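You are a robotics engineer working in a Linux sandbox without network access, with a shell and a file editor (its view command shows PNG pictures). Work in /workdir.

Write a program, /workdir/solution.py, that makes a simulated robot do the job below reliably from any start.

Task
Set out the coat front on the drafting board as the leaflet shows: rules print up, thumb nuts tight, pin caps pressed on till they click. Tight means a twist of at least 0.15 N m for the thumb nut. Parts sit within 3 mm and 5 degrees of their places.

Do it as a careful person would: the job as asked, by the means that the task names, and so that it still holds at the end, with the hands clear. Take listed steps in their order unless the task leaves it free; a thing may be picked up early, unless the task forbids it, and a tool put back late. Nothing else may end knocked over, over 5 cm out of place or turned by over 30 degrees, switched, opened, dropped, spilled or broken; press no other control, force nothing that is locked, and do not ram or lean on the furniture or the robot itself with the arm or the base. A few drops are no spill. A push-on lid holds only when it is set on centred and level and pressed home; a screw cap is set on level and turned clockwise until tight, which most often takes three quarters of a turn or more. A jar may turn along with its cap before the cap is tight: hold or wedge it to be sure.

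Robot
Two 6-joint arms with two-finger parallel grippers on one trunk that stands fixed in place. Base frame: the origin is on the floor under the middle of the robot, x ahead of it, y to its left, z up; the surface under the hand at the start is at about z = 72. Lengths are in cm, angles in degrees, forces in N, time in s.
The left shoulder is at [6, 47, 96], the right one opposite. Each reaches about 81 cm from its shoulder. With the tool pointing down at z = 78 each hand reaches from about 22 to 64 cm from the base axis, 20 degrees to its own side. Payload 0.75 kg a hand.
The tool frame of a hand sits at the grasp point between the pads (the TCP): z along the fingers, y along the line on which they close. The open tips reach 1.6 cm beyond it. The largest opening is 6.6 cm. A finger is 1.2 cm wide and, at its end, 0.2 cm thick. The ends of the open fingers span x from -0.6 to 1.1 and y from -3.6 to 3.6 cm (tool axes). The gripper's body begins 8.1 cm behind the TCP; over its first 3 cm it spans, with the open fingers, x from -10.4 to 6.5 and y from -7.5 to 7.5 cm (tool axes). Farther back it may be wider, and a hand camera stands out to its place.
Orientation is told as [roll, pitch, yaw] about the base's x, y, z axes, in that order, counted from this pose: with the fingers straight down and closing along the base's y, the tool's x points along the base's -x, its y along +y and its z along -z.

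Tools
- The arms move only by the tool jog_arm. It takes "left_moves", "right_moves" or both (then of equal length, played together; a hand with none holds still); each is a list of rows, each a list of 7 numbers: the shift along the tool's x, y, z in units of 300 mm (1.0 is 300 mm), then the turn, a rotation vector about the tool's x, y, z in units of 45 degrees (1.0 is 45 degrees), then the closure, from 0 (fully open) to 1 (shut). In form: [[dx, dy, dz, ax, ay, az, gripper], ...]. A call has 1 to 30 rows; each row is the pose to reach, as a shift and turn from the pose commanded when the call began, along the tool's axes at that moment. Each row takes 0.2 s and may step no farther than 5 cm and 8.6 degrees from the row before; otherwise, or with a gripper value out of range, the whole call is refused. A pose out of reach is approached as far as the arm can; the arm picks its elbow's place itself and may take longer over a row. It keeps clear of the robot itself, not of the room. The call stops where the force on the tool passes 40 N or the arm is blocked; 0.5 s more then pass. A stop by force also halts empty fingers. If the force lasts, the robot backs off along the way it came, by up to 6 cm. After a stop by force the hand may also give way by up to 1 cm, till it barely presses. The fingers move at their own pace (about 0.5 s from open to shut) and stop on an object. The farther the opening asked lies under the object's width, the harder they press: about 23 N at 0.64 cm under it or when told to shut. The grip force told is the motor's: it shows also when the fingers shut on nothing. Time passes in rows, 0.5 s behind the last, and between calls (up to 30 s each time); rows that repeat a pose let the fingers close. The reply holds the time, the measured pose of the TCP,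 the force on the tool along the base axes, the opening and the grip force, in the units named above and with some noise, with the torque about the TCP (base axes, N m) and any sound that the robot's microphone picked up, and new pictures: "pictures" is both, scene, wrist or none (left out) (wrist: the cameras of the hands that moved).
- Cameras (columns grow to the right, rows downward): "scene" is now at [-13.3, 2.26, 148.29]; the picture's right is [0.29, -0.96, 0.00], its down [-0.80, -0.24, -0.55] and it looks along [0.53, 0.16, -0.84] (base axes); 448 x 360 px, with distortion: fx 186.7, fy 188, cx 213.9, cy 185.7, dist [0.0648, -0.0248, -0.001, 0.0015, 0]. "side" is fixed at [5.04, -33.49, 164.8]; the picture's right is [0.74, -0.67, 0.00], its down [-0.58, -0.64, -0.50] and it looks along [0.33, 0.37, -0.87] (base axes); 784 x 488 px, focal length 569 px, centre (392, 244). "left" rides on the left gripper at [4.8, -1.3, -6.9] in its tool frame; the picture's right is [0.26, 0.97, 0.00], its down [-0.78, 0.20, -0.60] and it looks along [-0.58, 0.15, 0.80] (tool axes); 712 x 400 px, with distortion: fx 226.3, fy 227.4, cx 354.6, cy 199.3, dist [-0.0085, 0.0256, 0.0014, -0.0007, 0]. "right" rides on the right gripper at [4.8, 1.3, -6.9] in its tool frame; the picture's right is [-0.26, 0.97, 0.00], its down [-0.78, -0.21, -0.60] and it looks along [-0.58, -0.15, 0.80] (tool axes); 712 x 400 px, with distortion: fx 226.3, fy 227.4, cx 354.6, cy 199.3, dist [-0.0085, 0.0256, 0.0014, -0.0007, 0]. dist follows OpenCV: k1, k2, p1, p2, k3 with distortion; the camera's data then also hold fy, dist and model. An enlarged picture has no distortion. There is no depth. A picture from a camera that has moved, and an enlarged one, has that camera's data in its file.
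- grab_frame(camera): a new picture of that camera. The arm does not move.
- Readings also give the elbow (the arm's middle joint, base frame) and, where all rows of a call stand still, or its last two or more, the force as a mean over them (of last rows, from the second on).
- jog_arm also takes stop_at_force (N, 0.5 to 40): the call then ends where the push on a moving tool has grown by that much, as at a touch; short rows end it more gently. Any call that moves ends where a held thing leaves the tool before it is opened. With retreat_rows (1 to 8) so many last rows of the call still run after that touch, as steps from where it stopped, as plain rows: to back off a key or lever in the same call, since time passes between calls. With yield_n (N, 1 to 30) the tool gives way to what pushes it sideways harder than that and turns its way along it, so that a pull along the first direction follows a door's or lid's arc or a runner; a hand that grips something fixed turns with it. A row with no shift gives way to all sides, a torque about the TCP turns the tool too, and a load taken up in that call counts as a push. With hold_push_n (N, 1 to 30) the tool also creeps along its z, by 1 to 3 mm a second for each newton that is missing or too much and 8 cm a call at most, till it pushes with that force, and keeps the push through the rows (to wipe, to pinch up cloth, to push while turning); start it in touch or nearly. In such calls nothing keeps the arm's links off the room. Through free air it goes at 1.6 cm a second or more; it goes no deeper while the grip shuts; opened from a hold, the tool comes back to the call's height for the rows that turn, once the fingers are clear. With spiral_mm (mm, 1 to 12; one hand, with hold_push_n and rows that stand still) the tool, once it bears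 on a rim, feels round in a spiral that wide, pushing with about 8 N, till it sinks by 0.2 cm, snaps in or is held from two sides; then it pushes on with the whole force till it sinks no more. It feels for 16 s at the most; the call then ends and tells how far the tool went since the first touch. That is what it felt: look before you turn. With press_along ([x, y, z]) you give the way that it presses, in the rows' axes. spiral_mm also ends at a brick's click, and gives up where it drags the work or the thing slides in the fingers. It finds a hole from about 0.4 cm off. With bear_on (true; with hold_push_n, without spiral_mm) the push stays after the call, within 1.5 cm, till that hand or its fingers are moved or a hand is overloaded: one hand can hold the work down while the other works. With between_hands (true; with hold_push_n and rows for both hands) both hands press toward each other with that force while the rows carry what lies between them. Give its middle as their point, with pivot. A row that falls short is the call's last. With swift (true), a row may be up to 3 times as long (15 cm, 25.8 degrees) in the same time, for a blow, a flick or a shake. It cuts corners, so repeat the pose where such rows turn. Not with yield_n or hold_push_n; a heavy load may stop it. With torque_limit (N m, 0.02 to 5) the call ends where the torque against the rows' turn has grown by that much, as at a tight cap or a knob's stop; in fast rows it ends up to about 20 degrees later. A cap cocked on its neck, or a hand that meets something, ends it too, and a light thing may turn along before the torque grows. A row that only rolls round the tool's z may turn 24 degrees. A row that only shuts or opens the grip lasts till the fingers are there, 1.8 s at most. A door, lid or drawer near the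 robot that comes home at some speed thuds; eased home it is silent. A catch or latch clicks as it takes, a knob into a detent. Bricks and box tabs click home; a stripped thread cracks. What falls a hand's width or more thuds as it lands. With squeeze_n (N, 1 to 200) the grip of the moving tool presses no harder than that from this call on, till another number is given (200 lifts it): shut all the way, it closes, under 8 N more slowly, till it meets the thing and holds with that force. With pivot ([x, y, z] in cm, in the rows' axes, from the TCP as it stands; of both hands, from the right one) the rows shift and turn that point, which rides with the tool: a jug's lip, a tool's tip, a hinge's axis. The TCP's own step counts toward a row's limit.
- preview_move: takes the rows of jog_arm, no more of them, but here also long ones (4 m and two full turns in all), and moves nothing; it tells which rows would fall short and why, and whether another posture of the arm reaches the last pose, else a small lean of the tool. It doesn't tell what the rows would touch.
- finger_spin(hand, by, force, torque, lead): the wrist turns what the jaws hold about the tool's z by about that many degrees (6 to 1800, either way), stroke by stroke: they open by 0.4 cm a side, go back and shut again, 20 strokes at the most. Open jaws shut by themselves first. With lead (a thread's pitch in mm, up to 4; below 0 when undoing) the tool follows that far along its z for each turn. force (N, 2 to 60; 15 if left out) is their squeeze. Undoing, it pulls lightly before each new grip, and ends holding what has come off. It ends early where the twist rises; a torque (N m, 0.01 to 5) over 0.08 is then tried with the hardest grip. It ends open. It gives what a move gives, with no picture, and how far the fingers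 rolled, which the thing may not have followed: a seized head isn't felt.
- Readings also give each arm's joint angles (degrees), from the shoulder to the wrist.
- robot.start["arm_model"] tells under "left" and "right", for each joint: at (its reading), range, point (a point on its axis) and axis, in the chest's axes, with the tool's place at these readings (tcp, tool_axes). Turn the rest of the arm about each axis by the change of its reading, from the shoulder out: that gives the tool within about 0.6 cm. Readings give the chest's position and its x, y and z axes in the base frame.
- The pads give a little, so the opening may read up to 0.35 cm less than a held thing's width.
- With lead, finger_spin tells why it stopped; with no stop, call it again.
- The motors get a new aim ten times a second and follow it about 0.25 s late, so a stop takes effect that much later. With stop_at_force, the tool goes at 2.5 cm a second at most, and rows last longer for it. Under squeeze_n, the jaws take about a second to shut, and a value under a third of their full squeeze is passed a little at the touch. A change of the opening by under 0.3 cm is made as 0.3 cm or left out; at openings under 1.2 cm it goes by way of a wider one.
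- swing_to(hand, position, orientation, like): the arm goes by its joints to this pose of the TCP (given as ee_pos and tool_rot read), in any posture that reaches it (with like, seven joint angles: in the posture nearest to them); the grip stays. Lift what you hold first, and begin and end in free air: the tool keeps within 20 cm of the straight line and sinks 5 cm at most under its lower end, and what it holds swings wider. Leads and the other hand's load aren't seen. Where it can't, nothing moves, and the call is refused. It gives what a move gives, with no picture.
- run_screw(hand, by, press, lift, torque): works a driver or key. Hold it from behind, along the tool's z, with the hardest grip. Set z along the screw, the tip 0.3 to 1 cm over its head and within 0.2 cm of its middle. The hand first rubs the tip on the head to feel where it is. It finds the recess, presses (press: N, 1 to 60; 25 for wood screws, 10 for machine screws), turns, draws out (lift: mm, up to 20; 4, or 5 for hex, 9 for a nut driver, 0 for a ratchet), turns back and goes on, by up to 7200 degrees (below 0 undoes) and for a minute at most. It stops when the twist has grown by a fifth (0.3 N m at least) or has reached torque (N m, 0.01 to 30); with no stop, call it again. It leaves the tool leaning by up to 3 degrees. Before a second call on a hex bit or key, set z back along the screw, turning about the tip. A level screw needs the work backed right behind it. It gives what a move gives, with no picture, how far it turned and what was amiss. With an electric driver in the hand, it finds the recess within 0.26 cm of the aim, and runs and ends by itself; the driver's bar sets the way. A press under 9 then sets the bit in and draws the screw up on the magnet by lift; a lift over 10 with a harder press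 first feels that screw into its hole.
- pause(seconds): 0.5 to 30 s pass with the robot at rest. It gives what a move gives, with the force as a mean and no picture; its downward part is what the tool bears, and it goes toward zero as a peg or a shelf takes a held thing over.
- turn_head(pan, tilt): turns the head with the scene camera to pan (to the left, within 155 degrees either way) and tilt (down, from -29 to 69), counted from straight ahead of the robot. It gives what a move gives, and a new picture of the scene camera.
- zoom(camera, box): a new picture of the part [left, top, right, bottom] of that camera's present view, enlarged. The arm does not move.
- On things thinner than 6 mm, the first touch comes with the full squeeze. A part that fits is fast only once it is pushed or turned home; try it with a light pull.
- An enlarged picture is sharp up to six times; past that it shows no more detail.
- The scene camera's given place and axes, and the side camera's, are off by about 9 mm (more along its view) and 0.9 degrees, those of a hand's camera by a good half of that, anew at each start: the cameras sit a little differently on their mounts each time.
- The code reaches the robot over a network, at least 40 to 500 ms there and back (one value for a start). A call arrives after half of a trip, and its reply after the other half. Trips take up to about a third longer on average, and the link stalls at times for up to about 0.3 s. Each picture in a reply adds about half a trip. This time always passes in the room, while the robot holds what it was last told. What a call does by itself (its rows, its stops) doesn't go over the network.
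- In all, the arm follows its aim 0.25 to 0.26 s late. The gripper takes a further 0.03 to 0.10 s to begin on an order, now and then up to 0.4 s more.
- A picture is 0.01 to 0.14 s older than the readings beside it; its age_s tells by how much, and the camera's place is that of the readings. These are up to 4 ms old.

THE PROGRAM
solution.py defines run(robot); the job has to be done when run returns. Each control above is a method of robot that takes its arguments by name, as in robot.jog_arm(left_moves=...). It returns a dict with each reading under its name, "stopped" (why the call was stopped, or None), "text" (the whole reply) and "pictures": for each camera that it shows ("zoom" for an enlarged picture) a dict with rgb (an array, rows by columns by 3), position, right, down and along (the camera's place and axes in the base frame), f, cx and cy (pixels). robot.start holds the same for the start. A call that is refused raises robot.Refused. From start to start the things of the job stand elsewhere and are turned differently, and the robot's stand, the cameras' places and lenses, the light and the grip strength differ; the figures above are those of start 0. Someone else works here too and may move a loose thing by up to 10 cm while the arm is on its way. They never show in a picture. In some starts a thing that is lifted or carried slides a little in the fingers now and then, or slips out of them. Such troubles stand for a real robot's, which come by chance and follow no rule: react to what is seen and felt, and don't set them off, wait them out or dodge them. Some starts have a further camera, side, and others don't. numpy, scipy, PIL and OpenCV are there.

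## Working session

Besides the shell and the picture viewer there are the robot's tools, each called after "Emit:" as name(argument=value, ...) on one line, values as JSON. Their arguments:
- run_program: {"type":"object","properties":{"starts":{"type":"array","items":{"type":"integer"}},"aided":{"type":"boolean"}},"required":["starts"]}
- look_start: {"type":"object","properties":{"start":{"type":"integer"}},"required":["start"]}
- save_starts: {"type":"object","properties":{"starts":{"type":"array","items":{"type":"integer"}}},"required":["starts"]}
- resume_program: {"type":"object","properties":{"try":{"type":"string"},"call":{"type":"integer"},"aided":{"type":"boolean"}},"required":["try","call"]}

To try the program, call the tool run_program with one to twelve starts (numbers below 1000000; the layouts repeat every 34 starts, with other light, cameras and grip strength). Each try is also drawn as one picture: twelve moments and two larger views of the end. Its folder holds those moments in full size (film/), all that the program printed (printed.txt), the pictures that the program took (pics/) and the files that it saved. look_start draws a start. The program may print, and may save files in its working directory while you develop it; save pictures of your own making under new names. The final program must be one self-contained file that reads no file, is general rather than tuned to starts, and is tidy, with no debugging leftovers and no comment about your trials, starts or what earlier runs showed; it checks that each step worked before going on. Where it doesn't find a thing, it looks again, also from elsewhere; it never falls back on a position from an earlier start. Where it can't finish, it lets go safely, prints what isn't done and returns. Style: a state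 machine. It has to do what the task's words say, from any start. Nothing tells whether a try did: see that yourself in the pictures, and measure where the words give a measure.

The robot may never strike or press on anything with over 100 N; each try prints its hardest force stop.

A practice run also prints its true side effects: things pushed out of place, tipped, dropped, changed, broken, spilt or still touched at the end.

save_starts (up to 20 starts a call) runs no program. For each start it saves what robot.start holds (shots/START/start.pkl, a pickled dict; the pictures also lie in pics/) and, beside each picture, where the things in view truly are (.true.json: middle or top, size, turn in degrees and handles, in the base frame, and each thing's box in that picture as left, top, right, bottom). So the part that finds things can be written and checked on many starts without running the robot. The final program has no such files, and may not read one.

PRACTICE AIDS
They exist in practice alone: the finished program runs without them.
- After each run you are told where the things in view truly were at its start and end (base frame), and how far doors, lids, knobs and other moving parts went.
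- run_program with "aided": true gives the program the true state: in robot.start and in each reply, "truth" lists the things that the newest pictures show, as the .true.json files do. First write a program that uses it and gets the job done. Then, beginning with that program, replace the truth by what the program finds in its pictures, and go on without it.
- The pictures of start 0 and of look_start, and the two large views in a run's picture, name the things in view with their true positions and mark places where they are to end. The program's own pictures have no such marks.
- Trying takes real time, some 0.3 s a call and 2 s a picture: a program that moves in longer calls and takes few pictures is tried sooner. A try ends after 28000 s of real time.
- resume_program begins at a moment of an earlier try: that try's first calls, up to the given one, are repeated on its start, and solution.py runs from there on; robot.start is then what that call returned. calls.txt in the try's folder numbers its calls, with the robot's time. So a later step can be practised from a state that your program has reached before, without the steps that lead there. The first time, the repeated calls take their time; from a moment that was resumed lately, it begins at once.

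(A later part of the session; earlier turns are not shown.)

```bash
cd /workdir; mkdir -p tmp; cat > tmp/truth.py <<'E'
import json,glob,sys
for s in range(34):
    try: fs=sorted(glob.glob(f'shots/{s}/pics/*.true.json'))
    except: continue
    if not fs: continue
    seen={}
    for f in fs:
        for t in json.load(open(f))['things']:
            seen[(t['name'],tuple(t['centre']))]=t
    print('---',s,[f.split('_')[-1].split('.')[0] for f in fs])
    print('; '.join(f"{t['name'].replace(' rule','').replace('drafting ','').replace(' line','')} {t['centre'][0]:.0f},{t['centre'][1]:.0f},{t['centre'][2]} y{t['yaw']:.0f}"+(f" T{t['tilt']}" if t['tilt'] else '') for t in seen.values()))
E
python3 tmp/truth.py
```

```text
--- 0 ['left', 'right', 'scene', 'side']
board 42,12,74.2 y85; long drafting 44,52,73.8 y-2; long drafting 44,46,73.8 y-2; top 44,36,73.8 y-2; chest 51,-16,73.8 y0; waist 51,-11,73.8 y0; pocket 51,-21,73.8 y0; lapel 44,41,73.8 y-2; armhole template 52,-28,73.8 y0; button peg 30,-32,74.3 y168; button peg 28,-18,73.5 y36; thumb nut 40,-12,73.5 y90; thumb nut 40,-18,73.5 y90; thumb nut 40,-24,73.5 y90; thumb nut 41,-29,73.5 y-175; pin cap 35,-11,73.6 y90
--- 1 ['left', 'right', 'scene', 'side']
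board 52,12,74.2 y-88; long drafting 48,50,73.8 y0; long drafting 48,45,73.8 y0; top 48,34,73.8 y0; chest 56,-16,73.8 y0; waist 56,-11,73.8 y0; pocket 56,-21,73.8 y0; lapel 48,40,73.8 y0; armhole template 57,-28,73.8 y0; button peg 34,-13,74.3 y176; button peg 36,-27,74.3 y102; thumb nut 44,-12,73.5 y90; thumb nut 44,-18,73.5 y90; thumb nut 44,-24,73.5 y90; thumb nut 44,-30,73.5 y90; pin cap 40,-11,73.6 y90
--- 2 ['left', 'right', 'scene', 'side']
board 44,12,74.2 y-6; long drafting 43,51,73.8 y-4; long drafting 43,46,73.8 y-4; top 42,36,73.8 y-4; chest 51,-15,73.8 y-2; waist 51,-10,73.8 y-2; pocket 50,-20,73.8 y-2; lapel 42,41,73.8 y-4; armhole template 51,-27,73.8 y-2; button peg 34,-22,73.6 y-79 T90; button peg 29,-26,74.3 y-88; thumb nut 39,-10,73.5 y88; thumb nut 39,-16,73.5 y88; thumb nut 39,-22,73.5 y88; thumb nut 39,-28,73.5 y88; pin cap 35,-9,73.6 y88
--- 3 ['left', 'right', 'scene', 'side']
board 46,17,74.2 y-96; long drafting 45,56,73.8 y-3; long drafting 45,51,73.8 y-3; top 44,41,73.8 y-3; chest 51,-11,73.8 y0; waist 51,-6,73.8 y0; pocket 51,-16,73.8 y0; lapel 44,46,73.8 y-3; armhole template 52,-23,73.8 y0; button peg 28,-7,73.5 y131; button peg 30,-34,73.5 y-63 T180; thumb nut 40,-6,73.5 y90; thumb nut 40,-12,73.5 y90; thumb nut 40,-18,73.5 y90; thumb nut 40,-24,73.5 y90; pin cap 35,-6,73.6 y90
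--- 4 ['left', 'right', 'scene', 'side']
board 56,12,74.2 y84; long drafting 55,52,73.8 y-3; long drafting 55,47,73.8 y-3; top 54,36,73.8 y-3; chest 61,-16,73.8 y0; waist 61,-11,73.8 y0; pocket 61,-21,73.8 y0; lapel 55,42,73.8 y-3; armhole template 62,-28,73.8 y0; button peg 36,-31,72.9 y-86 T66; button peg 40,-13,74.3 y-83; thumb nut 50,-12,73.5 y90; thumb nut 50,-18,73.5 y90; thumb nut 50,-24,73.5 y90; thumb nut 50,-30,73.5 y90; pin cap 45,-11,73.6 y90
--- 5 ['left', 'right', 'scene', 'side']
board 44,8,74.2 y-175; long drafting 42,50,73.8 y11; long drafting 44,45,73.8 y11; top 46,35,73.8 y11; chest 51,-16,73.8 y0; waist 51,-11,73.8 y0; pocket 51,-21,73.8 y0; lapel 44,40,73.8 y11; armhole template 52,-28,73.8 y0; button peg 27,-17,73.5 y139; button peg 28,-33,73.5 y123; thumb nut 40,-12,73.5 y90; thumb nut 40,-18,73.5 y90; thumb nut 40,-24,73.5 y90; thumb nut 40,-30,73.5 y90; pin cap 35,-11,73.6 y90
--- 6 ['left', 'right', 'scene', 'side']
board 39,18,74.2 y-92; long drafting 45,57,73.8 y1; long drafting 45,52,73.8 y1; top 46,41,73.8 y1; chest 51,-11,73.8 y0; waist 51,-6,73.8 y0; pocket 51,-16,73.8 y0; lapel 46,46,73.8 y1; armhole template 52,-23,73.8 y0; button peg 32,-4,74.3 y175; button peg 27,-11,73.5 y111; thumb nut 40,-6,73.5 y90; thumb nut 40,-12,73.5 y90; thumb nut 40,-18,73.5 y90; thumb nut 41,-25,73.5 y-9; pin cap 35,-6,73.6 y90
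--- 7 ['left', 'right', 'scene', 'side']
board 41,22,74.2 y-90; long drafting 43,60,73.8 y2; long drafting 43,55,73.8 y2; top 43,44,73.8 y2; chest 51,-6,73.8 y0; waist 51,-1,73.8 y0; pocket 51,-11,73.8 y0; lapel 43,50,73.8 y2; armhole template 52,-18,73.8 y0; button peg 28,-23,73.5 y-121; button peg 27,-20,73.5 y5; thumb nut 40,-2,73.5 y90; thumb nut 39,-6,73.5 y-152; thumb nut 40,-14,73.5 y90; thumb nut 40,-21,73.5 y-126; pin cap 35,-1,73.6 y90
--- 8 ['left', 'right', 'scene', 'side']
board 49,23,74.2 y-2; long drafting 49,56,73.8 y0; long drafting 49,51,73.8 y0; top 49,41,73.8 y0; chest 55,-10,73.8 y1; waist 55,-5,73.8 y1; pocket 55,-15,73.8 y1; lapel 49,46,73.8 y0; armhole template 56,-22,73.8 y1; button peg 36,-8,74.3 y159; button peg 33,-26,74.3 y-41; thumb nut 44,-7,73.5 y-72; thumb nut 44,-12,73.5 y91; thumb nut 44,-18,73.5 y91; thumb nut 44,-24,73.5 y91; pin cap 39,-5,73.6 y91
--- 9 ['left', 'right', 'scene', 'side']
board 48,17,74.2 y4; long drafting 49,55,73.8 y-9; long drafting 49,50,73.8 y-9; top 47,40,73.8 y-9; chest 56,-11,73.8 y0; waist 56,-6,73.8 y0; pocket 56,-16,73.8 y0; lapel 48,45,73.8 y-9; armhole template 57,-23,73.8 y0; button peg 34,-6,74.3 y-88; button peg 50,-28,73.5 y143; thumb nut 44,-6,73.5 y90; thumb nut 44,-12,73.5 y90; thumb nut 44,-18,73.5 y90; thumb nut 44,-24,73.5 y90; pin cap 40,-6,73.6 y90
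--- 10 ['left', 'right', 'scene', 'side']
board 46,22,74.2 y-91; long drafting 46,62,73.8 y-4; long drafting 45,56,73.8 y-4; top 45,46,73.8 y-4; chest 51,-6,73.8 y0; waist 51,-1,73.8 y0; pocket 51,-11,73.8 y0; lapel 45,51,73.8 y-4; armhole template 52,-18,73.8 y0; button peg 28,-20,73.6 y-94 T90; button peg 27,2,73.5 y6; thumb nut 40,-2,73.5 y90; thumb nut 40,-8,73.5 y90; thumb nut 40,-14,73.5 y90; thumb nut 40,-18,73.5 y57; pin cap 35,-1,73.6 y90
--- 11 ['left', 'right', 'scene', 'side']
board 44,11,74.2 y-178; long drafting 43,47,73.8 y-3; long drafting 43,42,73.8 y-3; top 42,31,73.8 y-3; chest 51,-21,73.8 y0; waist 51,-16,73.8 y0; pocket 51,-26,73.8 y0; lapel 43,36,73.8 y-3; armhole template 52,-33,73.8 y0; button peg 29,-13,73.5 y35; button peg 28,-34,74.3 y-20; thumb nut 40,-16,73.5 y90; thumb nut 40,-22,73.5 y90; thumb nut 40,-28,73.5 y90; thumb nut 40,-34,73.5 y90; pin cap 35,-16,73.6 y90
--- 12 ['left', 'right', 'scene', 'side']
board 48,15,74.2 y7; long drafting 50,51,73.8 y-3; long drafting 49,46,73.8 y-3; top 49,36,73.8 y-3; chest 56,-15,73.8 y1; waist 56,-10,73.8 y1; pocket 56,-20,73.8 y1; lapel 49,41,73.8 y-3; armhole template 57,-28,73.8 y1; button peg 35,-31,74.3 y-25; button peg 41,-33,73.5 y168; thumb nut 44,-11,73.5 y91; thumb nut 44,-17,73.5 y91; thumb nut 44,-23,73.5 y91; thumb nut 45,-30,73.5 y-73; pin cap 40,-10,73.6 y91
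--- 13 ['left', 'right', 'scene', 'side']
board 39,22,74.2 y-88; long drafting 46,61,73.8 y-1; long drafting 46,56,73.8 y-1; top 45,45,73.8 y-1; chest 51,-6,73.8 y0; waist 51,-1,73.8 y0; pocket 51,-11,73.8 y0; lapel 45,50,73.8 y-1; armhole template 52,-18,73.8 y0; button peg 28,1,74.3 y7; button peg 31,-20,74.3 y-80; thumb nut 40,-2,73.5 y90; thumb nut 40,-8,73.5 y90; thumb nut 40,-14,73.5 y90; thumb nut 40,-20,73.5 y90; pin cap 35,-1,73.6 y90
--- 14 ['left', 'right', 'scene', 'side']
board 42,11,74.2 y-91; long drafting 42,49,73.8 y-1; long drafting 42,44,73.8 y-1; top 42,33,73.8 y-1; chest 51,-16,73.8 y0; waist 51,-11,73.8 y0; pocket 51,-21,73.8 y0; lapel 42,38,73.8 y-1; armhole template 52,-28,73.8 y0; button peg 28,-24,74.3 y29; button peg 30,-12,74.3 y33; thumb nut 40,-12,73.5 y90; thumb nut 40,-18,73.5 y90; thumb nut 41,-25,73.5 y85; thumb nut 40,-30,73.5 y90; pin cap 35,-11,73.6 y90
--- 15 ['left', 'right', 'scene', 'side']
board 44,13,74.2 y-94; long drafting 46,52,73.8 y-1; long drafting 46,46,73.8 y-1; top 46,36,73.8 y-1; chest 51,-16,73.8 y0; waist 51,-11,73.8 y0; pocket 51,-21,73.8 y0; lapel 46,41,73.8 y-1; armhole template 52,-28,73.8 y0; button peg 27,-27,73.5 y-147; button peg 40,-33,73.5 y-34; thumb nut 40,-13,73.5 y-132; thumb nut 40,-18,73.5 y90; thumb nut 40,-24,73.5 y90; thumb nut 40,-28,73.5 y-172; pin cap 35,-11,73.6 y90
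--- 16 ['left', 'right', 'scene', 'side']
board 47,22,74.2 y-95; long drafting 44,61,73.8 y0; long drafting 44,56,73.8 y0; top 44,46,73.8 y0; chest 51,-6,73.8 y0; waist 51,-1,73.8 y0; pocket 51,-11,73.8 y0; lapel 44,51,73.8 y0; armhole template 52,-18,73.8 y0; button peg 28,1,74.3 y85; button peg 29,-18,74.3 y-81; thumb nut 40,-2,73.5 y90; thumb nut 40,-8,73.5 y90; thumb nut 40,-14,73.5 y90; thumb nut 40,-18,73.5 y-66; pin cap 35,-1,73.6 y90
--- 17 ['left', 'right', 'scene', 'side']
board 41,22,74.2 y-93; long drafting 42,62,73.8 y1; long drafting 42,56,73.8 y1; top 42,46,73.8 y1; chest 51,-6,73.8 y0; waist 51,-1,73.8 y0; pocket 51,-11,73.8 y0; lapel 42,51,73.8 y1; armhole template 52,-18,73.8 y0; button peg 28,-9,74.3 y-102; button peg 37,-23,73.5 y-173; thumb nut 40,-2,73.5 y90; thumb nut 40,-8,73.5 y90; thumb nut 40,-14,73.5 y90; thumb nut 40,-20,73.5 y90; pin cap 35,-1,73.6 y90
--- 18 ['left', 'right', 'scene', 'side']
board 41,12,74.2 y-90; long drafting 43,50,73.8 y-4; long drafting 42,45,73.8 y-4; top 42,35,73.8 y-4; chest 51,-16,73.8 y0; waist 51,-11,73.8 y0; pocket 51,-21,73.8 y0; lapel 42,40,73.8 y-4; armhole template 52,-28,73.8 y0; button peg 39,-33,73.5 y62; button peg 28,-17,74.3 y97; thumb nut 40,-12,73.5 y90; thumb nut 40,-18,73.5 y90; thumb nut 40,-24,73.5 y90; thumb nut 40,-30,73.5 y90; pin cap 35,-11,73.6 y90
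--- 19 ['left', 'right', 'scene', 'side']
board 52,6,74.2 y-91; long drafting 48,46,73.8 y-1; long drafting 48,41,73.8 y-1; top 48,31,73.8 y-1; chest 56,-21,73.8 y0; waist 56,-16,73.8 y0; pocket 56,-26,73.8 y0; lapel 48,36,73.8 y-1; armhole template 57,-33,73.8 y0; button peg 34,-42,72.8 y16 T90; button peg 36,-14,74.3 y-108; thumb nut 44,-16,73.5 y90; thumb nut 44,-22,73.5 y90; thumb nut 44,-28,73.5 y90; thumb nut 44,-34,73.5 y90; pin cap 40,-16,73.6 y90
--- 20 ['left', 'right', 'scene', 'side']
board 40,12,74.2 y-88; long drafting 41,51,73.8 y1; long drafting 42,46,73.8 y1; top 42,36,73.8 y1; chest 51,-16,73.8 y0; waist 51,-11,73.8 y0; pocket 51,-21,73.8 y0; lapel 42,41,73.8 y1; armhole template 52,-28,73.8 y0; button peg 30,-31,74.3 y-94; button peg 28,-25,74.3 y54; thumb nut 40,-12,73.5 y90; thumb nut 40,-18,73.5 y90; thumb nut 40,-24,73.5 y90; thumb nut 40,-30,73.5 y90; pin cap 35,-11,73.6 y90
--- 21 ['left', 'right', 'scene', 'side']
board 38,20,74.2 y-88; long drafting 44,60,73.8 y-5; long drafting 43,55,73.8 y-5; top 42,45,73.8 y-5; chest 51,-6,73.8 y0; waist 51,-1,73.8 y0; pocket 51,-11,73.8 y0; lapel 43,50,73.8 y-5; armhole template 52,-18,73.8 y0; button peg 30,-20,74.3 y129; button peg 28,-11,73.1 y88 T102; thumb nut 40,-2,73.5 y90; thumb nut 40,-8,73.5 y90; thumb nut 40,-14,73.5 y90; thumb nut 40,-21,73.5 y-14; pin cap 35,-1,73.6 y90
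--- 22 ['left', 'right', 'scene', 'side']
board 48,23,74.2 y-93; long drafting 49,62,73.8 y-2; long drafting 49,56,73.8 y-2; top 49,46,73.8 y-2; chest 56,-6,73.8 y0; waist 56,-1,73.8 y0; pocket 56,-11,73.8 y0; lapel 49,51,73.8 y-2; armhole template 57,-18,73.8 y0; button peg 32,-10,73.5 y130; button peg 36,-22,74.3 y-58; thumb nut 44,-2,73.5 y90; thumb nut 44,-8,73.5 y90; thumb nut 45,-14,73.5 y160; thumb nut 44,-20,73.5 y90; pin cap 40,-1,73.6 y90
--- 23 ['left', 'right', 'scene', 'side']
board 42,12,74.2 y-85; long drafting 45,52,73.8 y0; long drafting 45,46,73.8 y0; top 45,36,73.8 y0; chest 51,-16,73.8 y0; waist 51,-11,73.8 y0; pocket 51,-21,73.8 y0; lapel 45,41,73.8 y0; armhole template 52,-28,73.8 y0; button peg 30,-28,74.3 y-143; button peg 27,-22,73.5 y178; thumb nut 40,-12,73.5 y90; thumb nut 40,-17,73.5 y68; thumb nut 40,-24,73.5 y90; thumb nut 39,-28,73.5 y-12; pin cap 35,-11,73.6 y90
--- 24 ['left', 'right', 'scene', 'side']
board 44,21,74.2 y-88; long drafting 46,61,73.8 y-10; long drafting 45,56,73.8 y-10; top 43,46,73.8 y-10; chest 51,-6,73.8 y0; waist 51,-1,73.8 y0; pocket 51,-11,73.8 y0; lapel 44,51,73.8 y-10; armhole template 52,-18,73.8 y0; button peg 29,-5,74.3 y-67; button peg 30,-0,74.3 y101; thumb nut 40,-2,73.5 y90; thumb nut 40,-8,73.5 y90; thumb nut 40,-14,73.5 y90; thumb nut 41,-20,73.5 y122; pin cap 35,0,73.6 y-4
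--- 25 ['left', 'right', 'scene', 'side']
board 44,17,74.2 y-2; long drafting 43,52,73.8 y-6; long drafting 43,46,73.8 y-6; top 41,36,73.8 y-6; chest 51,-16,73.8 y0; waist 51,-11,73.8 y0; pocket 51,-21,73.8 y0; lapel 42,41,73.8 y-6; armhole template 52,-28,73.8 y0; button peg 30,-15,74.3 y96; button peg 36,-34,73.5 y-80; thumb nut 40,-10,73.5 y14; thumb nut 40,-18,73.5 y90; thumb nut 40,-24,73.5 y90; thumb nut 39,-28,73.5 y14; pin cap 35,-11,73.6 y90
--- 26 ['left', 'right', 'scene', 'side']
board 40,22,74.2 y-97; long drafting 45,61,73.8 y1; long drafting 45,56,73.8 y1; top 45,46,73.8 y1; chest 51,-6,73.8 y0; waist 51,-1,73.8 y0; pocket 51,-11,73.8 y0; lapel 45,51,73.8 y1; armhole template 52,-18,73.8 y0; button peg 28,-6,74.3 y-166; button peg 32,-30,72.8 y23 T90; thumb nut 40,-2,73.5 y90; thumb nut 40,-8,73.5 y90; thumb nut 40,-14,73.5 y90; thumb nut 40,-20,73.5 y90; pin cap 35,-1,73.6 y90
--- 27 ['left', 'right', 'scene', 'side']
board 47,13,74.2 y-90; long drafting 44,51,73.8 y0; long drafting 44,46,73.8 y0; top 44,36,73.8 y0; chest 51,-16,73.8 y0; waist 51,-11,73.8 y0; pocket 51,-21,73.8 y0; lapel 44,41,73.8 y0; armhole template 52,-28,73.8 y0; button peg 30,-9,74.3 y171; button peg 28,-23,73.1 y90 T103; thumb nut 40,-12,73.5 y90; thumb nut 40,-18,73.5 y90; thumb nut 40,-24,73.5 y90; thumb nut 40,-30,73.5 y90; pin cap 35,-11,73.6 y90
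--- 28 ['left', 'right', 'scene', 'side']
board 43,16,74.2 y-91; long drafting 44,56,73.8 y7; long drafting 45,51,73.8 y7; top 46,41,73.8 y7; chest 51,-11,73.8 y0; waist 51,-6,73.8 y0; pocket 51,-16,73.8 y0; lapel 45,46,73.8 y7; armhole template 52,-23,73.8 y0; button peg 30,-27,74.3 y-74; button peg 47,-31,72.8 y-177 T90; thumb nut 40,-6,73.5 y90; thumb nut 40,-12,73.5 y90; thumb nut 41,-20,73.5 y8; thumb nut 40,-24,73.5 y90; pin cap 35,-6,73.6 y90
--- 29 ['left', 'right', 'scene', 'side']
board 40,11,74.2 y87; long drafting 39,50,73.8 y1; long drafting 39,45,73.8 y1; top 40,34,73.8 y1; chest 46,-16,73.8 y0; waist 46,-11,73.8 y0; pocket 46,-21,73.8 y0; lapel 39,40,73.8 y1; armhole template 47,-28,73.8 y0; button peg 37,-33,73.5 y-156; button peg 26,-12,74.3 y125; thumb nut 34,-12,73.5 y90; thumb nut 34,-17,73.5 y45; thumb nut 34,-24,73.5 y90; thumb nut 34,-30,73.5 y90; pin cap 30,-11,73.6 y90
--- 30 ['left', 'right', 'scene', 'side']
board 45,20,74.2 y-90; long drafting 42,60,73.8 y10; long drafting 43,55,73.8 y10; top 45,45,73.8 y10; chest 51,-6,73.8 y0; waist 51,-1,73.8 y0; pocket 51,-11,73.8 y0; lapel 44,50,73.8 y10; armhole template 52,-18,73.8 y0; button peg 48,-23,73.5 y89; button peg 29,-2,73.6 y-81 T90; thumb nut 40,-2,73.5 y90; thumb nut 40,-8,73.5 y90; thumb nut 40,-14,73.5 y90; thumb nut 40,-20,73.5 y90; pin cap 36,-2,73.6 y121
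--- 31 ['left', 'right', 'scene', 'side']
board 42,21,74.2 y-90; long drafting 45,60,73.8 y-1; long drafting 44,54,73.8 y-1; top 44,44,73.8 y-1; chest 51,-6,73.8 y0; waist 51,-1,73.8 y0; pocket 51,-11,73.8 y0; lapel 44,49,73.8 y-1; armhole template 52,-18,73.8 y0; button peg 30,-18,74.3 y-161; button peg 32,-4,74.3 y-107; thumb nut 40,-2,73.5 y90; thumb nut 40,-8,73.5 y90; thumb nut 40,-14,73.5 y90; thumb nut 40,-20,73.5 y90; pin cap 35,-1,73.6 y90
--- 32 ['left', 'right', 'scene', 'side']
board 43,6,74.2 y177; long drafting 46,46,73.8 y-10; long drafting 45,41,73.8 y-10; top 43,31,73.8 y-10; chest 51,-21,73.8 y0; waist 51,-16,73.8 y0; pocket 51,-26,73.8 y0; lapel 44,36,73.8 y-10; armhole template 52,-33,73.8 y0; button peg 29,-20,74.3 y102; button peg 32,-35,74.3 y56; thumb nut 40,-16,73.5 y90; thumb nut 40,-22,73.5 y90; thumb nut 40,-28,73.5 y90; thumb nut 40,-34,73.5 y90; pin cap 35,-16,73.6 y90
--- 33 ['left', 'right', 'scene', 'side']
board 53,13,74.2 y-90; long drafting 54,52,73.8 y-2; long drafting 53,47,73.8 y-2; top 53,36,73.8 y-2; chest 61,-16,73.8 y0; waist 61,-11,73.8 y0; pocket 61,-21,73.8 y0; lapel 53,42,73.8 y-2; armhole template 62,-28,73.8 y0; button peg 40,-10,74.3 y44; button peg 38,-29,74.3 y72; thumb nut 50,-12,73.5 y90; thumb nut 50,-18,73.5 y90; thumb nut 50,-24,73.5 y90; thumb nut 49,-28,73.5 y-175; pin cap 46,-13,73.6 y13
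```

```bash
cd /workdir; cat > tmp/mont.py <<'E'
import sys,cv2,numpy as np
def mont(files,out,cols=3,w=None,labels=None):
    ims=[cv2.imread(f) if isinstance(f,str) else f for f in files]
    if w: ims=[cv2.resize(i,(w,int(i.shape[0]*w/i.shape[1])),interpolation=cv2.INTER_AREA if i.shape[1]>w else cv2.INTER_CUBIC) for i in ims]
    H=max(i.shape[0] for i in ims);W=max(i.shape[1] for i in ims)
    rows=(len(ims)+cols-1)//cols
    M=np.zeros((rows*H,cols*W,3),np.uint8)
    for k,i in enumerate(ims):
        i=i.copy()
        if labels: cv2.putText(i,str(labels[k]),(4,16),0,0.55,(0,0,0),3);cv2.putText(i,str(labels[k]),(4,16),0,0.55,(0,255,255),1)
        M[k//cols*H:k//cols*H+i.shape[0],k%cols*W:k%cols*W+i.shape[1]]=i
    cv2.imwrite(out,M)
if __name__=='__main__':
    out=sys.argv[1];cols=int(sys.argv[2]);w=int(sys.argv[3]);fs=sys.argv[4:]
    mont(fs,out,cols,w or None,[f[-28:] for f in fs])
E
python3 tmp/mont.py tmp/m1.png 3 640 shots/{2,3,4,5,6,7,8,9,10,11,12,13}/pics/000_side.png
cat > solution.py <<'E'
import numpy as np, pickle
def run(robot):
    print([m for m in dir(robot) if not m.startswith('_')])
    print(robot.start.get('truth'))
    r=robot.zoom(camera='side',box=[400,0,650,240])
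    print(r['text']); print({k:{a:(b if a!='rgb' else b.shape) for a,b in v.items()} for k,v in r['pictures'].items()})
    r=robot.zoom(camera='left',box=[190,210,460,400])
    print(r['text']); print({k:{a:(b if a!='rgb' else b.shape) for a,b in v.items()} for k,v in r['pictures'].items()})
    for b in ([200,300,330,385],[320,300,460,385],[200,245,330,320],[320,245,460,320],[240,205,350,265],[330,210,445,275]):
        r=robot.zoom(camera='left',box=b)
    r=robot.zoom(camera='side',box=[270,130,490,320])
    r=robot.zoom(camera='side',box=[385,225,600,450])
    r=robot.zoom(camera='side',box=[185,70,345,195])
E
```

```text
(no output)
```

View /workdir/tmp/m1.png

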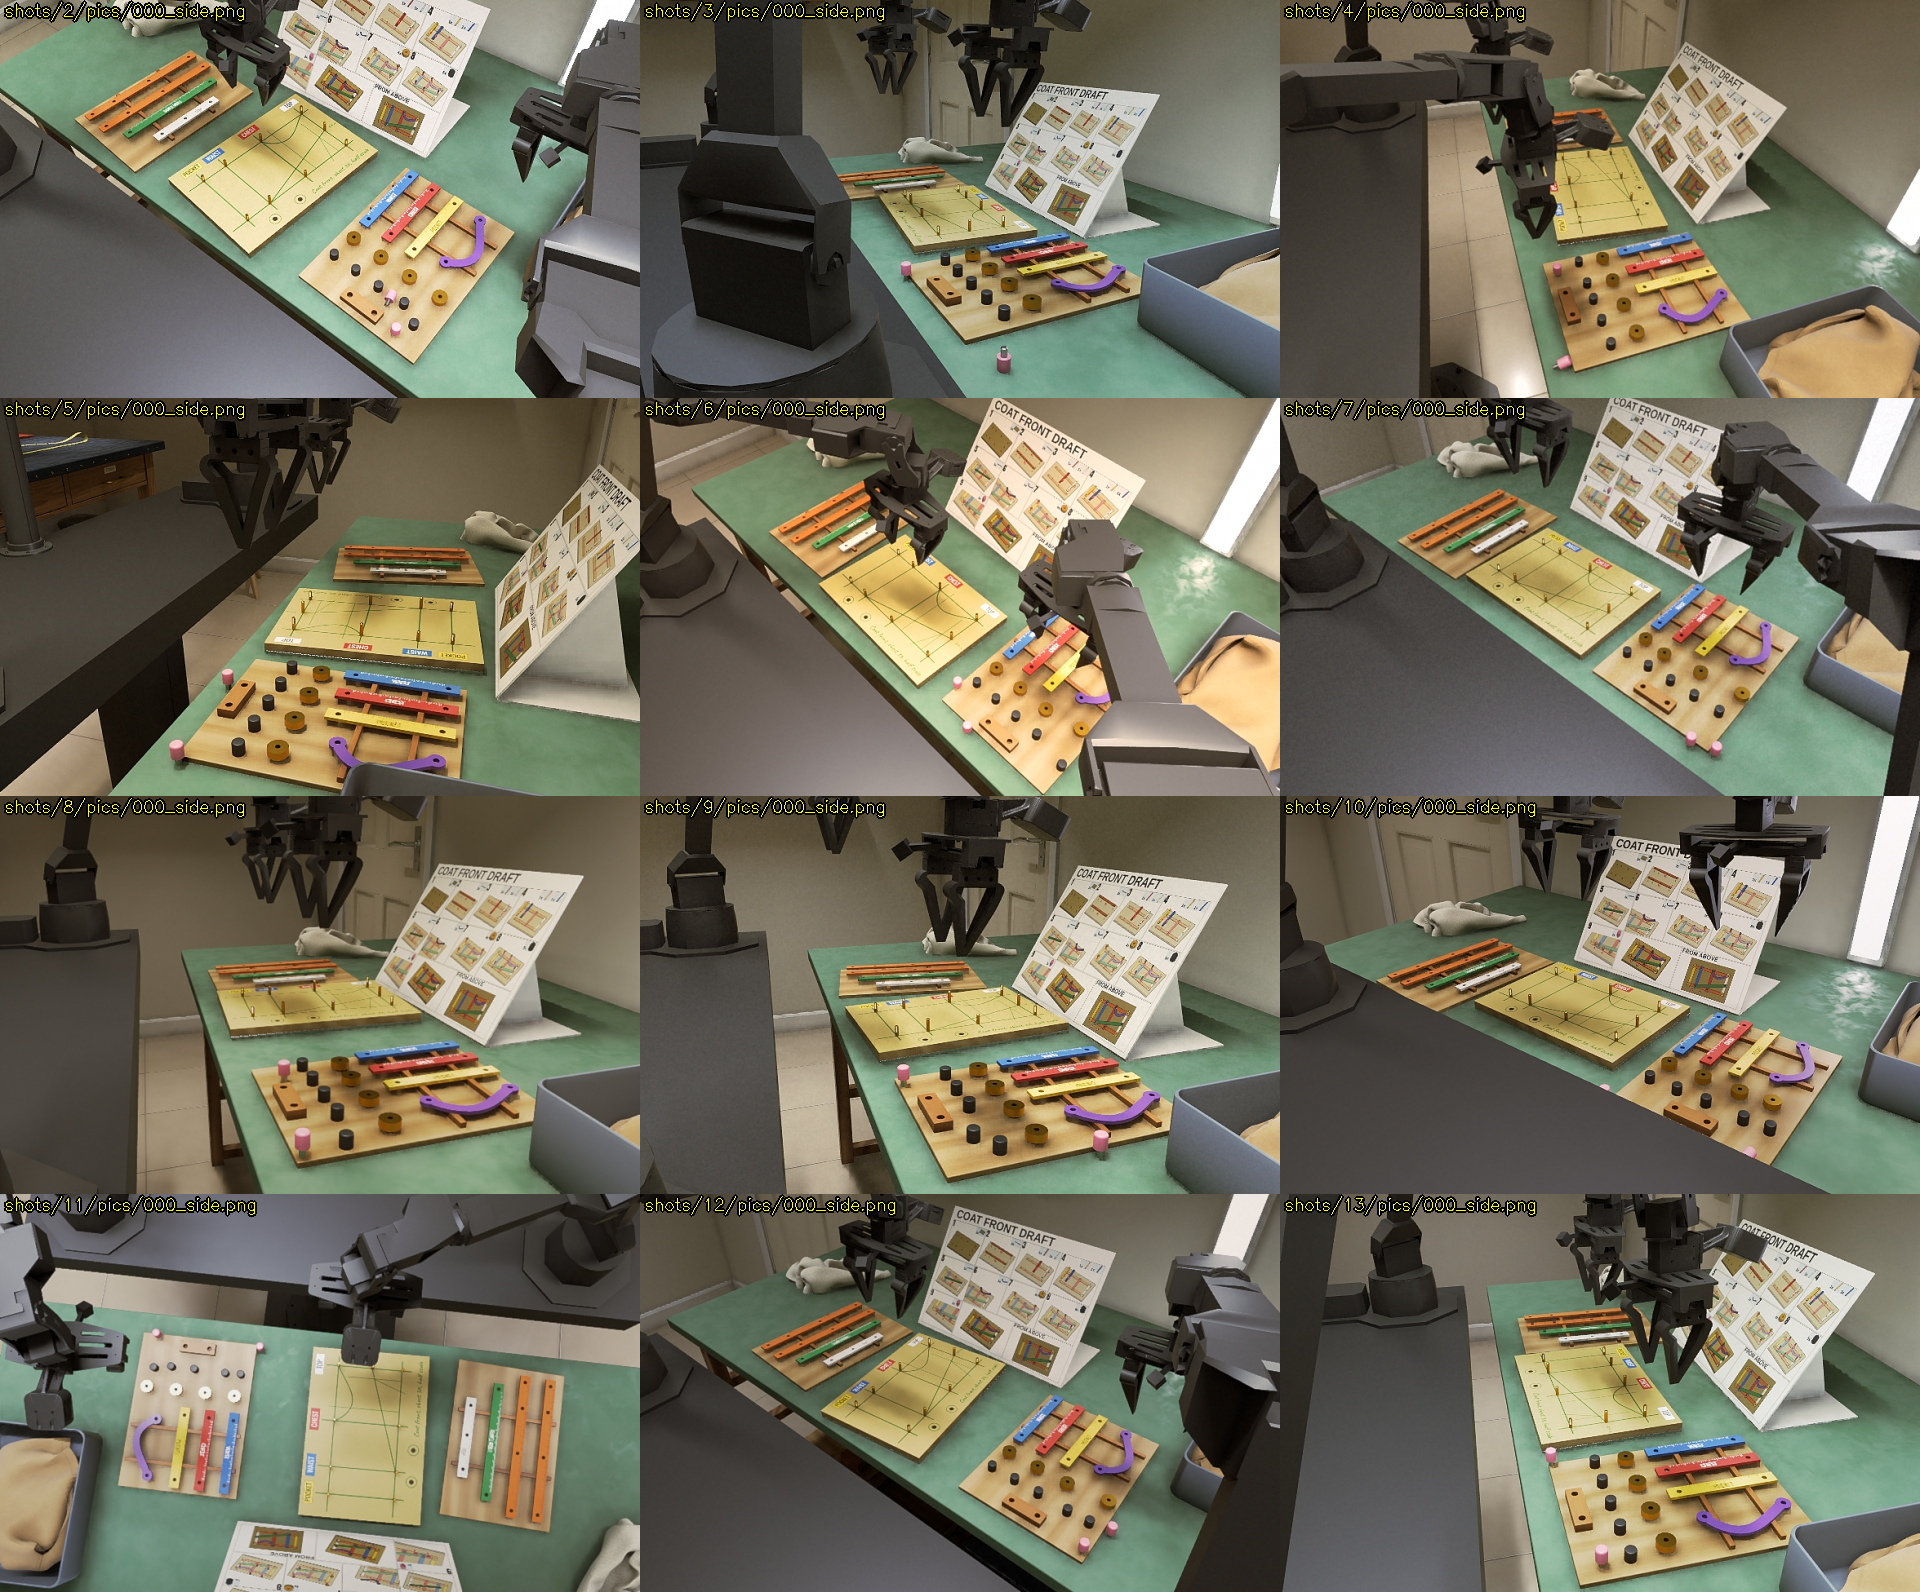

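Emit:
run_program(starts=[0], aided=true)

```text
start 0: the program ran to its end; ended at 1 s after 11 calls; force stops 0; side effects: none; picture: runs/004_start0/film.png
truly, at the start (base frame, cm): drafting board middle [42.4, 11.6, 74.2], turned 85.0 degrees; long drafting rule middle [44.5, 51.7, 73.8], turned -2.0 degrees; long drafting rule middle [44.2, 46.5, 73.8], turned -2.0 degrees; top line rule middle [43.8, 36.1, 73.8], turned -2.0 degrees; chest line rule middle [51.0, -16.0, 73.8], turned 0.0 degrees; waist line rule middle [51.0, -11.0, 73.8], turned 0.0 degrees; pocket line rule middle [51.0, -21.0, 73.8], turned 0.0 degrees; lapel rule middle [44.0, 41.3, 73.8], turned -2.0 degrees; armhole template middle [51.6, -28.1, 73.8], turned 0.0 degrees; button peg middle [30.1, -31.7, 74.3], turned 168.0 degrees; button peg middle [27.5, -17.6, 73.5], turned 36.0 degrees; thumb nut middle [39.5, -11.5, 73.5], turned 90.0 degrees; thumb nut middle [39.5, -17.5, 73.5], turned 90.0 degrees; thumb nut middle [39.5, -23.5, 73.5], turned 90.0 degrees; thumb nut middle [40.9, -28.7, 73.5], turned -175.0 degrees; pin cap middle [34.8, -10.9, 73.6], turned 90.0 degrees
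truly, at the end (base frame, cm): drafting board middle [42.4, 11.6, 74.2], turned 85.0 degrees; long drafting rule middle [44.5, 51.7, 73.8], turned -2.0 degrees; long drafting rule middle [44.2, 46.5, 73.8], turned -2.0 degrees; top line rule middle [43.8, 36.1, 73.8], turned -2.0 degrees; chest line rule middle [51.0, -16.0, 73.8], turned 0.0 degrees; waist line rule middle [51.0, -11.0, 73.8], turned 0.0 degrees; pocket line rule middle [51.0, -21.0, 73.8], turned 0.0 degrees; lapel rule middle [44.0, 41.3, 73.8], turned -2.0 degrees; armhole template middle [51.6, -28.1, 73.8], turned 0.0 degrees; button peg middle [30.1, -31.7, 74.3], turned 168.0 degrees; button peg middle [27.5, -17.6, 73.5], turned 36.0 degrees; thumb nut middle [39.5, -11.5, 73.5], turned 90.0 degrees; thumb nut middle [39.5, -17.5, 73.5], turned 90.0 degrees; thumb nut middle [39.5, -23.5, 73.5], turned 90.0 degrees; thumb nut middle [40.9, -28.7, 73.5], turned -175.0 degrees; pin cap middle [34.8, -10.9, 73.6], turned 90.0 degrees
 {'name': 'long drafting rule', 'centre': [44.2, 46.5, 73.8], 'size': [28.8, 2.0, 0.5], 'yaw': -2.0, 'tilt': 0, 'foot_top_z': [73.6, 74.1]}, {'name': 'top line rule', 'centre': [43.8, 36.1, 73.8], 'size': [16.2, 2.0, 0.5], 'yaw': -2.0, 'tilt': 0, 'foot_top_z': [73.6, 74.1]}, {'name': 'chest line rule', 'centre': [51.0, -16.0, 73.8], 'size': [16.2, 2.0, 0.5], 'yaw': 0.0, 'tilt': 0, 'foot_top_z': [73.6, 74.1]}, {'name': 'waist line rule', 'centre': [51.0, -11.0, 73.8], 'size': [16.2, 2.0, 0.5], 'yaw': 0.0, 'tilt': 0, 'foot_top_z': [73.6, 74.1]}, {'name': 'pocket line rule', 'centre': [51.0, -21.0, 73.8], 'size': [16.2, 2.0, 0.5], 'yaw': 0.0, 'tilt': 0, 'foot_top_z': [73.6, 74.1]}, {'name': 'lapel rule', 'centre': [44.0, 41.3, 73.8], 'size': [23.9, 2.0, 0.5], 'yaw':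 -2.0, 'tilt': 0, 'foot_top_z': [73.6, 74.1]}, {'name': 'armhole template', 'centre': [51.6, -28.1, 73.8], 'size': [13.5, 5.1, 0.5], 'yaw': 0.0, 'tilt': 0, 'foot_top_z': [73.6, 74.1]}, {'name': 'button peg', 'centre': [30.1, -31.7, 74.3], 'size': [1.6, 1.6, 3.0], 'yaw': 168.0, 'tilt': 0, 'foot_top_z': [72.8, 75.8]}, {'name': 'button peg', 'centre': [27.5, -17.6, 73.5], 'size': [1.6, 1.6, 3.0], 'yaw': 36.0, 'tilt': 0, 'foot_top_z': [72.0, 75.0]}, {'name': 'thumb nut', 'centre': [39.5, -11.5, 73.5], 'size': [2.6, 2.6, 1.5], 'yaw': 90.0, 'tilt': 0, 'foot_top_z': [72.8, 74.3]}, {'name': 'thumb nut', 'centre': [39.5, -17.5, 73.5], 'size': [2.6, 2.6, 1.5], 'yaw': 90.0, 'tilt': 0, 'foot_top_z': [72.8, 74.3]}, {'name': 'thumb nut', 'centre': [39.5, -23.5, 73.5], 'size': [2.6, 2.6, 1.5], 'yaw': 90.0, 'tilt': 0, 'foot_top_z': [72.8, 74.3]}, {'name': 'thumb nut', 'centre': [40.9, -28.7, 73.5], 'size': [2.6, 2.6, 1.5], 'yaw': -175.0, 'tilt': 0, 'foot_top_z': [72.8, 74.3]}, {'name': 'pin cap', 'centre': [34.8, -10.9, 73.6], 'size': [1.6, 1.6, 1.7], 'yaw': 90.0, 'tilt': 0, 'foot_top_z': [72.8, 74.5]}]
2.03 times; it has an f, cx and cy of its own
{'zoom': {'position': array([  5.04, -33.49, 164.8 ]), 'right': array([ 0.7413, -0.6711,  0.    ]), 'down': array([-0.583 , -0.644 , -0.4955]), 'along': array([ 0.3325,  0.3673, -0.8686]), 'f': 1157.7, 'cx': 121.6, 'cy': 496.1, 'age_s': 0.027, 'rgb': (488, 784, 3)}}
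2.13 times; it has an f, cx and cy of its own
{'zoom': {'position': array([ 30.38,   2.52, 108.92]), 'right': array([-0.2495,  0.9681,  0.0246]), 'down': array([0.7852, 0.1873, 0.5903]), 'along': array([ 0.5668,  0.1666, -0.8068]), 'f': 481.9, 'cx': 418.0, 'cy': -22.3, 'age_s': 0.037, 'rgb': (398, 712, 3)}}
```

```bash
cd /workdir; ls runs/004_start0 runs/004_start0/pics; head -c 600 runs/004_start0/printed.txt; cat runs/004_start0/calls.txt | head; python3 - <<'E'
import cv2,glob,sys
sys.path.insert(0,'tmp')
from mont import mont
fs=sorted(glob.glob('runs/004_start0/pics/*zoom.png'))
ims=[cv2.imread(f)[::-1,::-1].copy() for f in fs[2:8]]
mont([ims[i] for i in (1,0,3,2,5,4)],'tmp/m1.png',2)
mont([fs[0]]+fs[8:],'tmp/m2.png',2)
E
```

```text
runs/004_start0:
calls.txt
film
film.png
pics
printed.txt
solution.py

runs/004_start0/pics:
000_left.json
000_left.png
000_right.json
000_right.png
000_scene.json
000_scene.png
000_side.json
000_side.png
001_zoom.json
001_zoom.png
002_zoom.json
002_zoom.png
003_zoom.json
003_zoom.png
004_zoom.json
004_zoom.png
005_zoom.json
005_zoom.png
006_zoom.json
006_zoom.png
007_zoom.json
007_zoom.png
008_zoom.json
008_zoom.png
009_zoom.json
009_zoom.png
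010_zoom.json
010_zoom.png
011_zoom.json
011_zoom.png
['Refused', 'start']
[{'name': 'drafting board', 'centre': [42.4, 11.6, 74.2], 'size': [34.0, 24.0, 4.3], 'yaw': 85.0, 'tilt': 0, 'foot_top_z': [72.0, 76.3]}, {'name': 'long drafting rule', 'centre': [44.5, 51.7, 73.8], 'size': [28.8, 2.0, 0.5], 'yaw': -2.0, 'tilt': 0, 'foot_top_z': [73.6, 74.1]}, {'name': 'long drafting rule', 'centre': [44.2, 46.5, 73.8], 'size': [28.8, 2.0, 0.5], 'yaw': -2.0, 'tilt': 0, 'foot_top_z': [73.6, 74.1]}, {'name': 'top line rule', 'centre': [43.8, 36.1, 73.8], 'size': [16.2, 2.0, 0.5], 'yaw': -2.0, 'tilt': 0, 'foot_top_z': [73.6, 74.1]}, {'name': 'chest line rule'1 0.1 s zoom
2 0.2 s zoom
3 0.2 s zoom
4 0.3 s zoom
5 0.4 s zoom
6 0.7 s zoom
7 0.8 s zoom
8 0.9 s zoom
9 1.0 s zoom
10 1.1 s zoom
```

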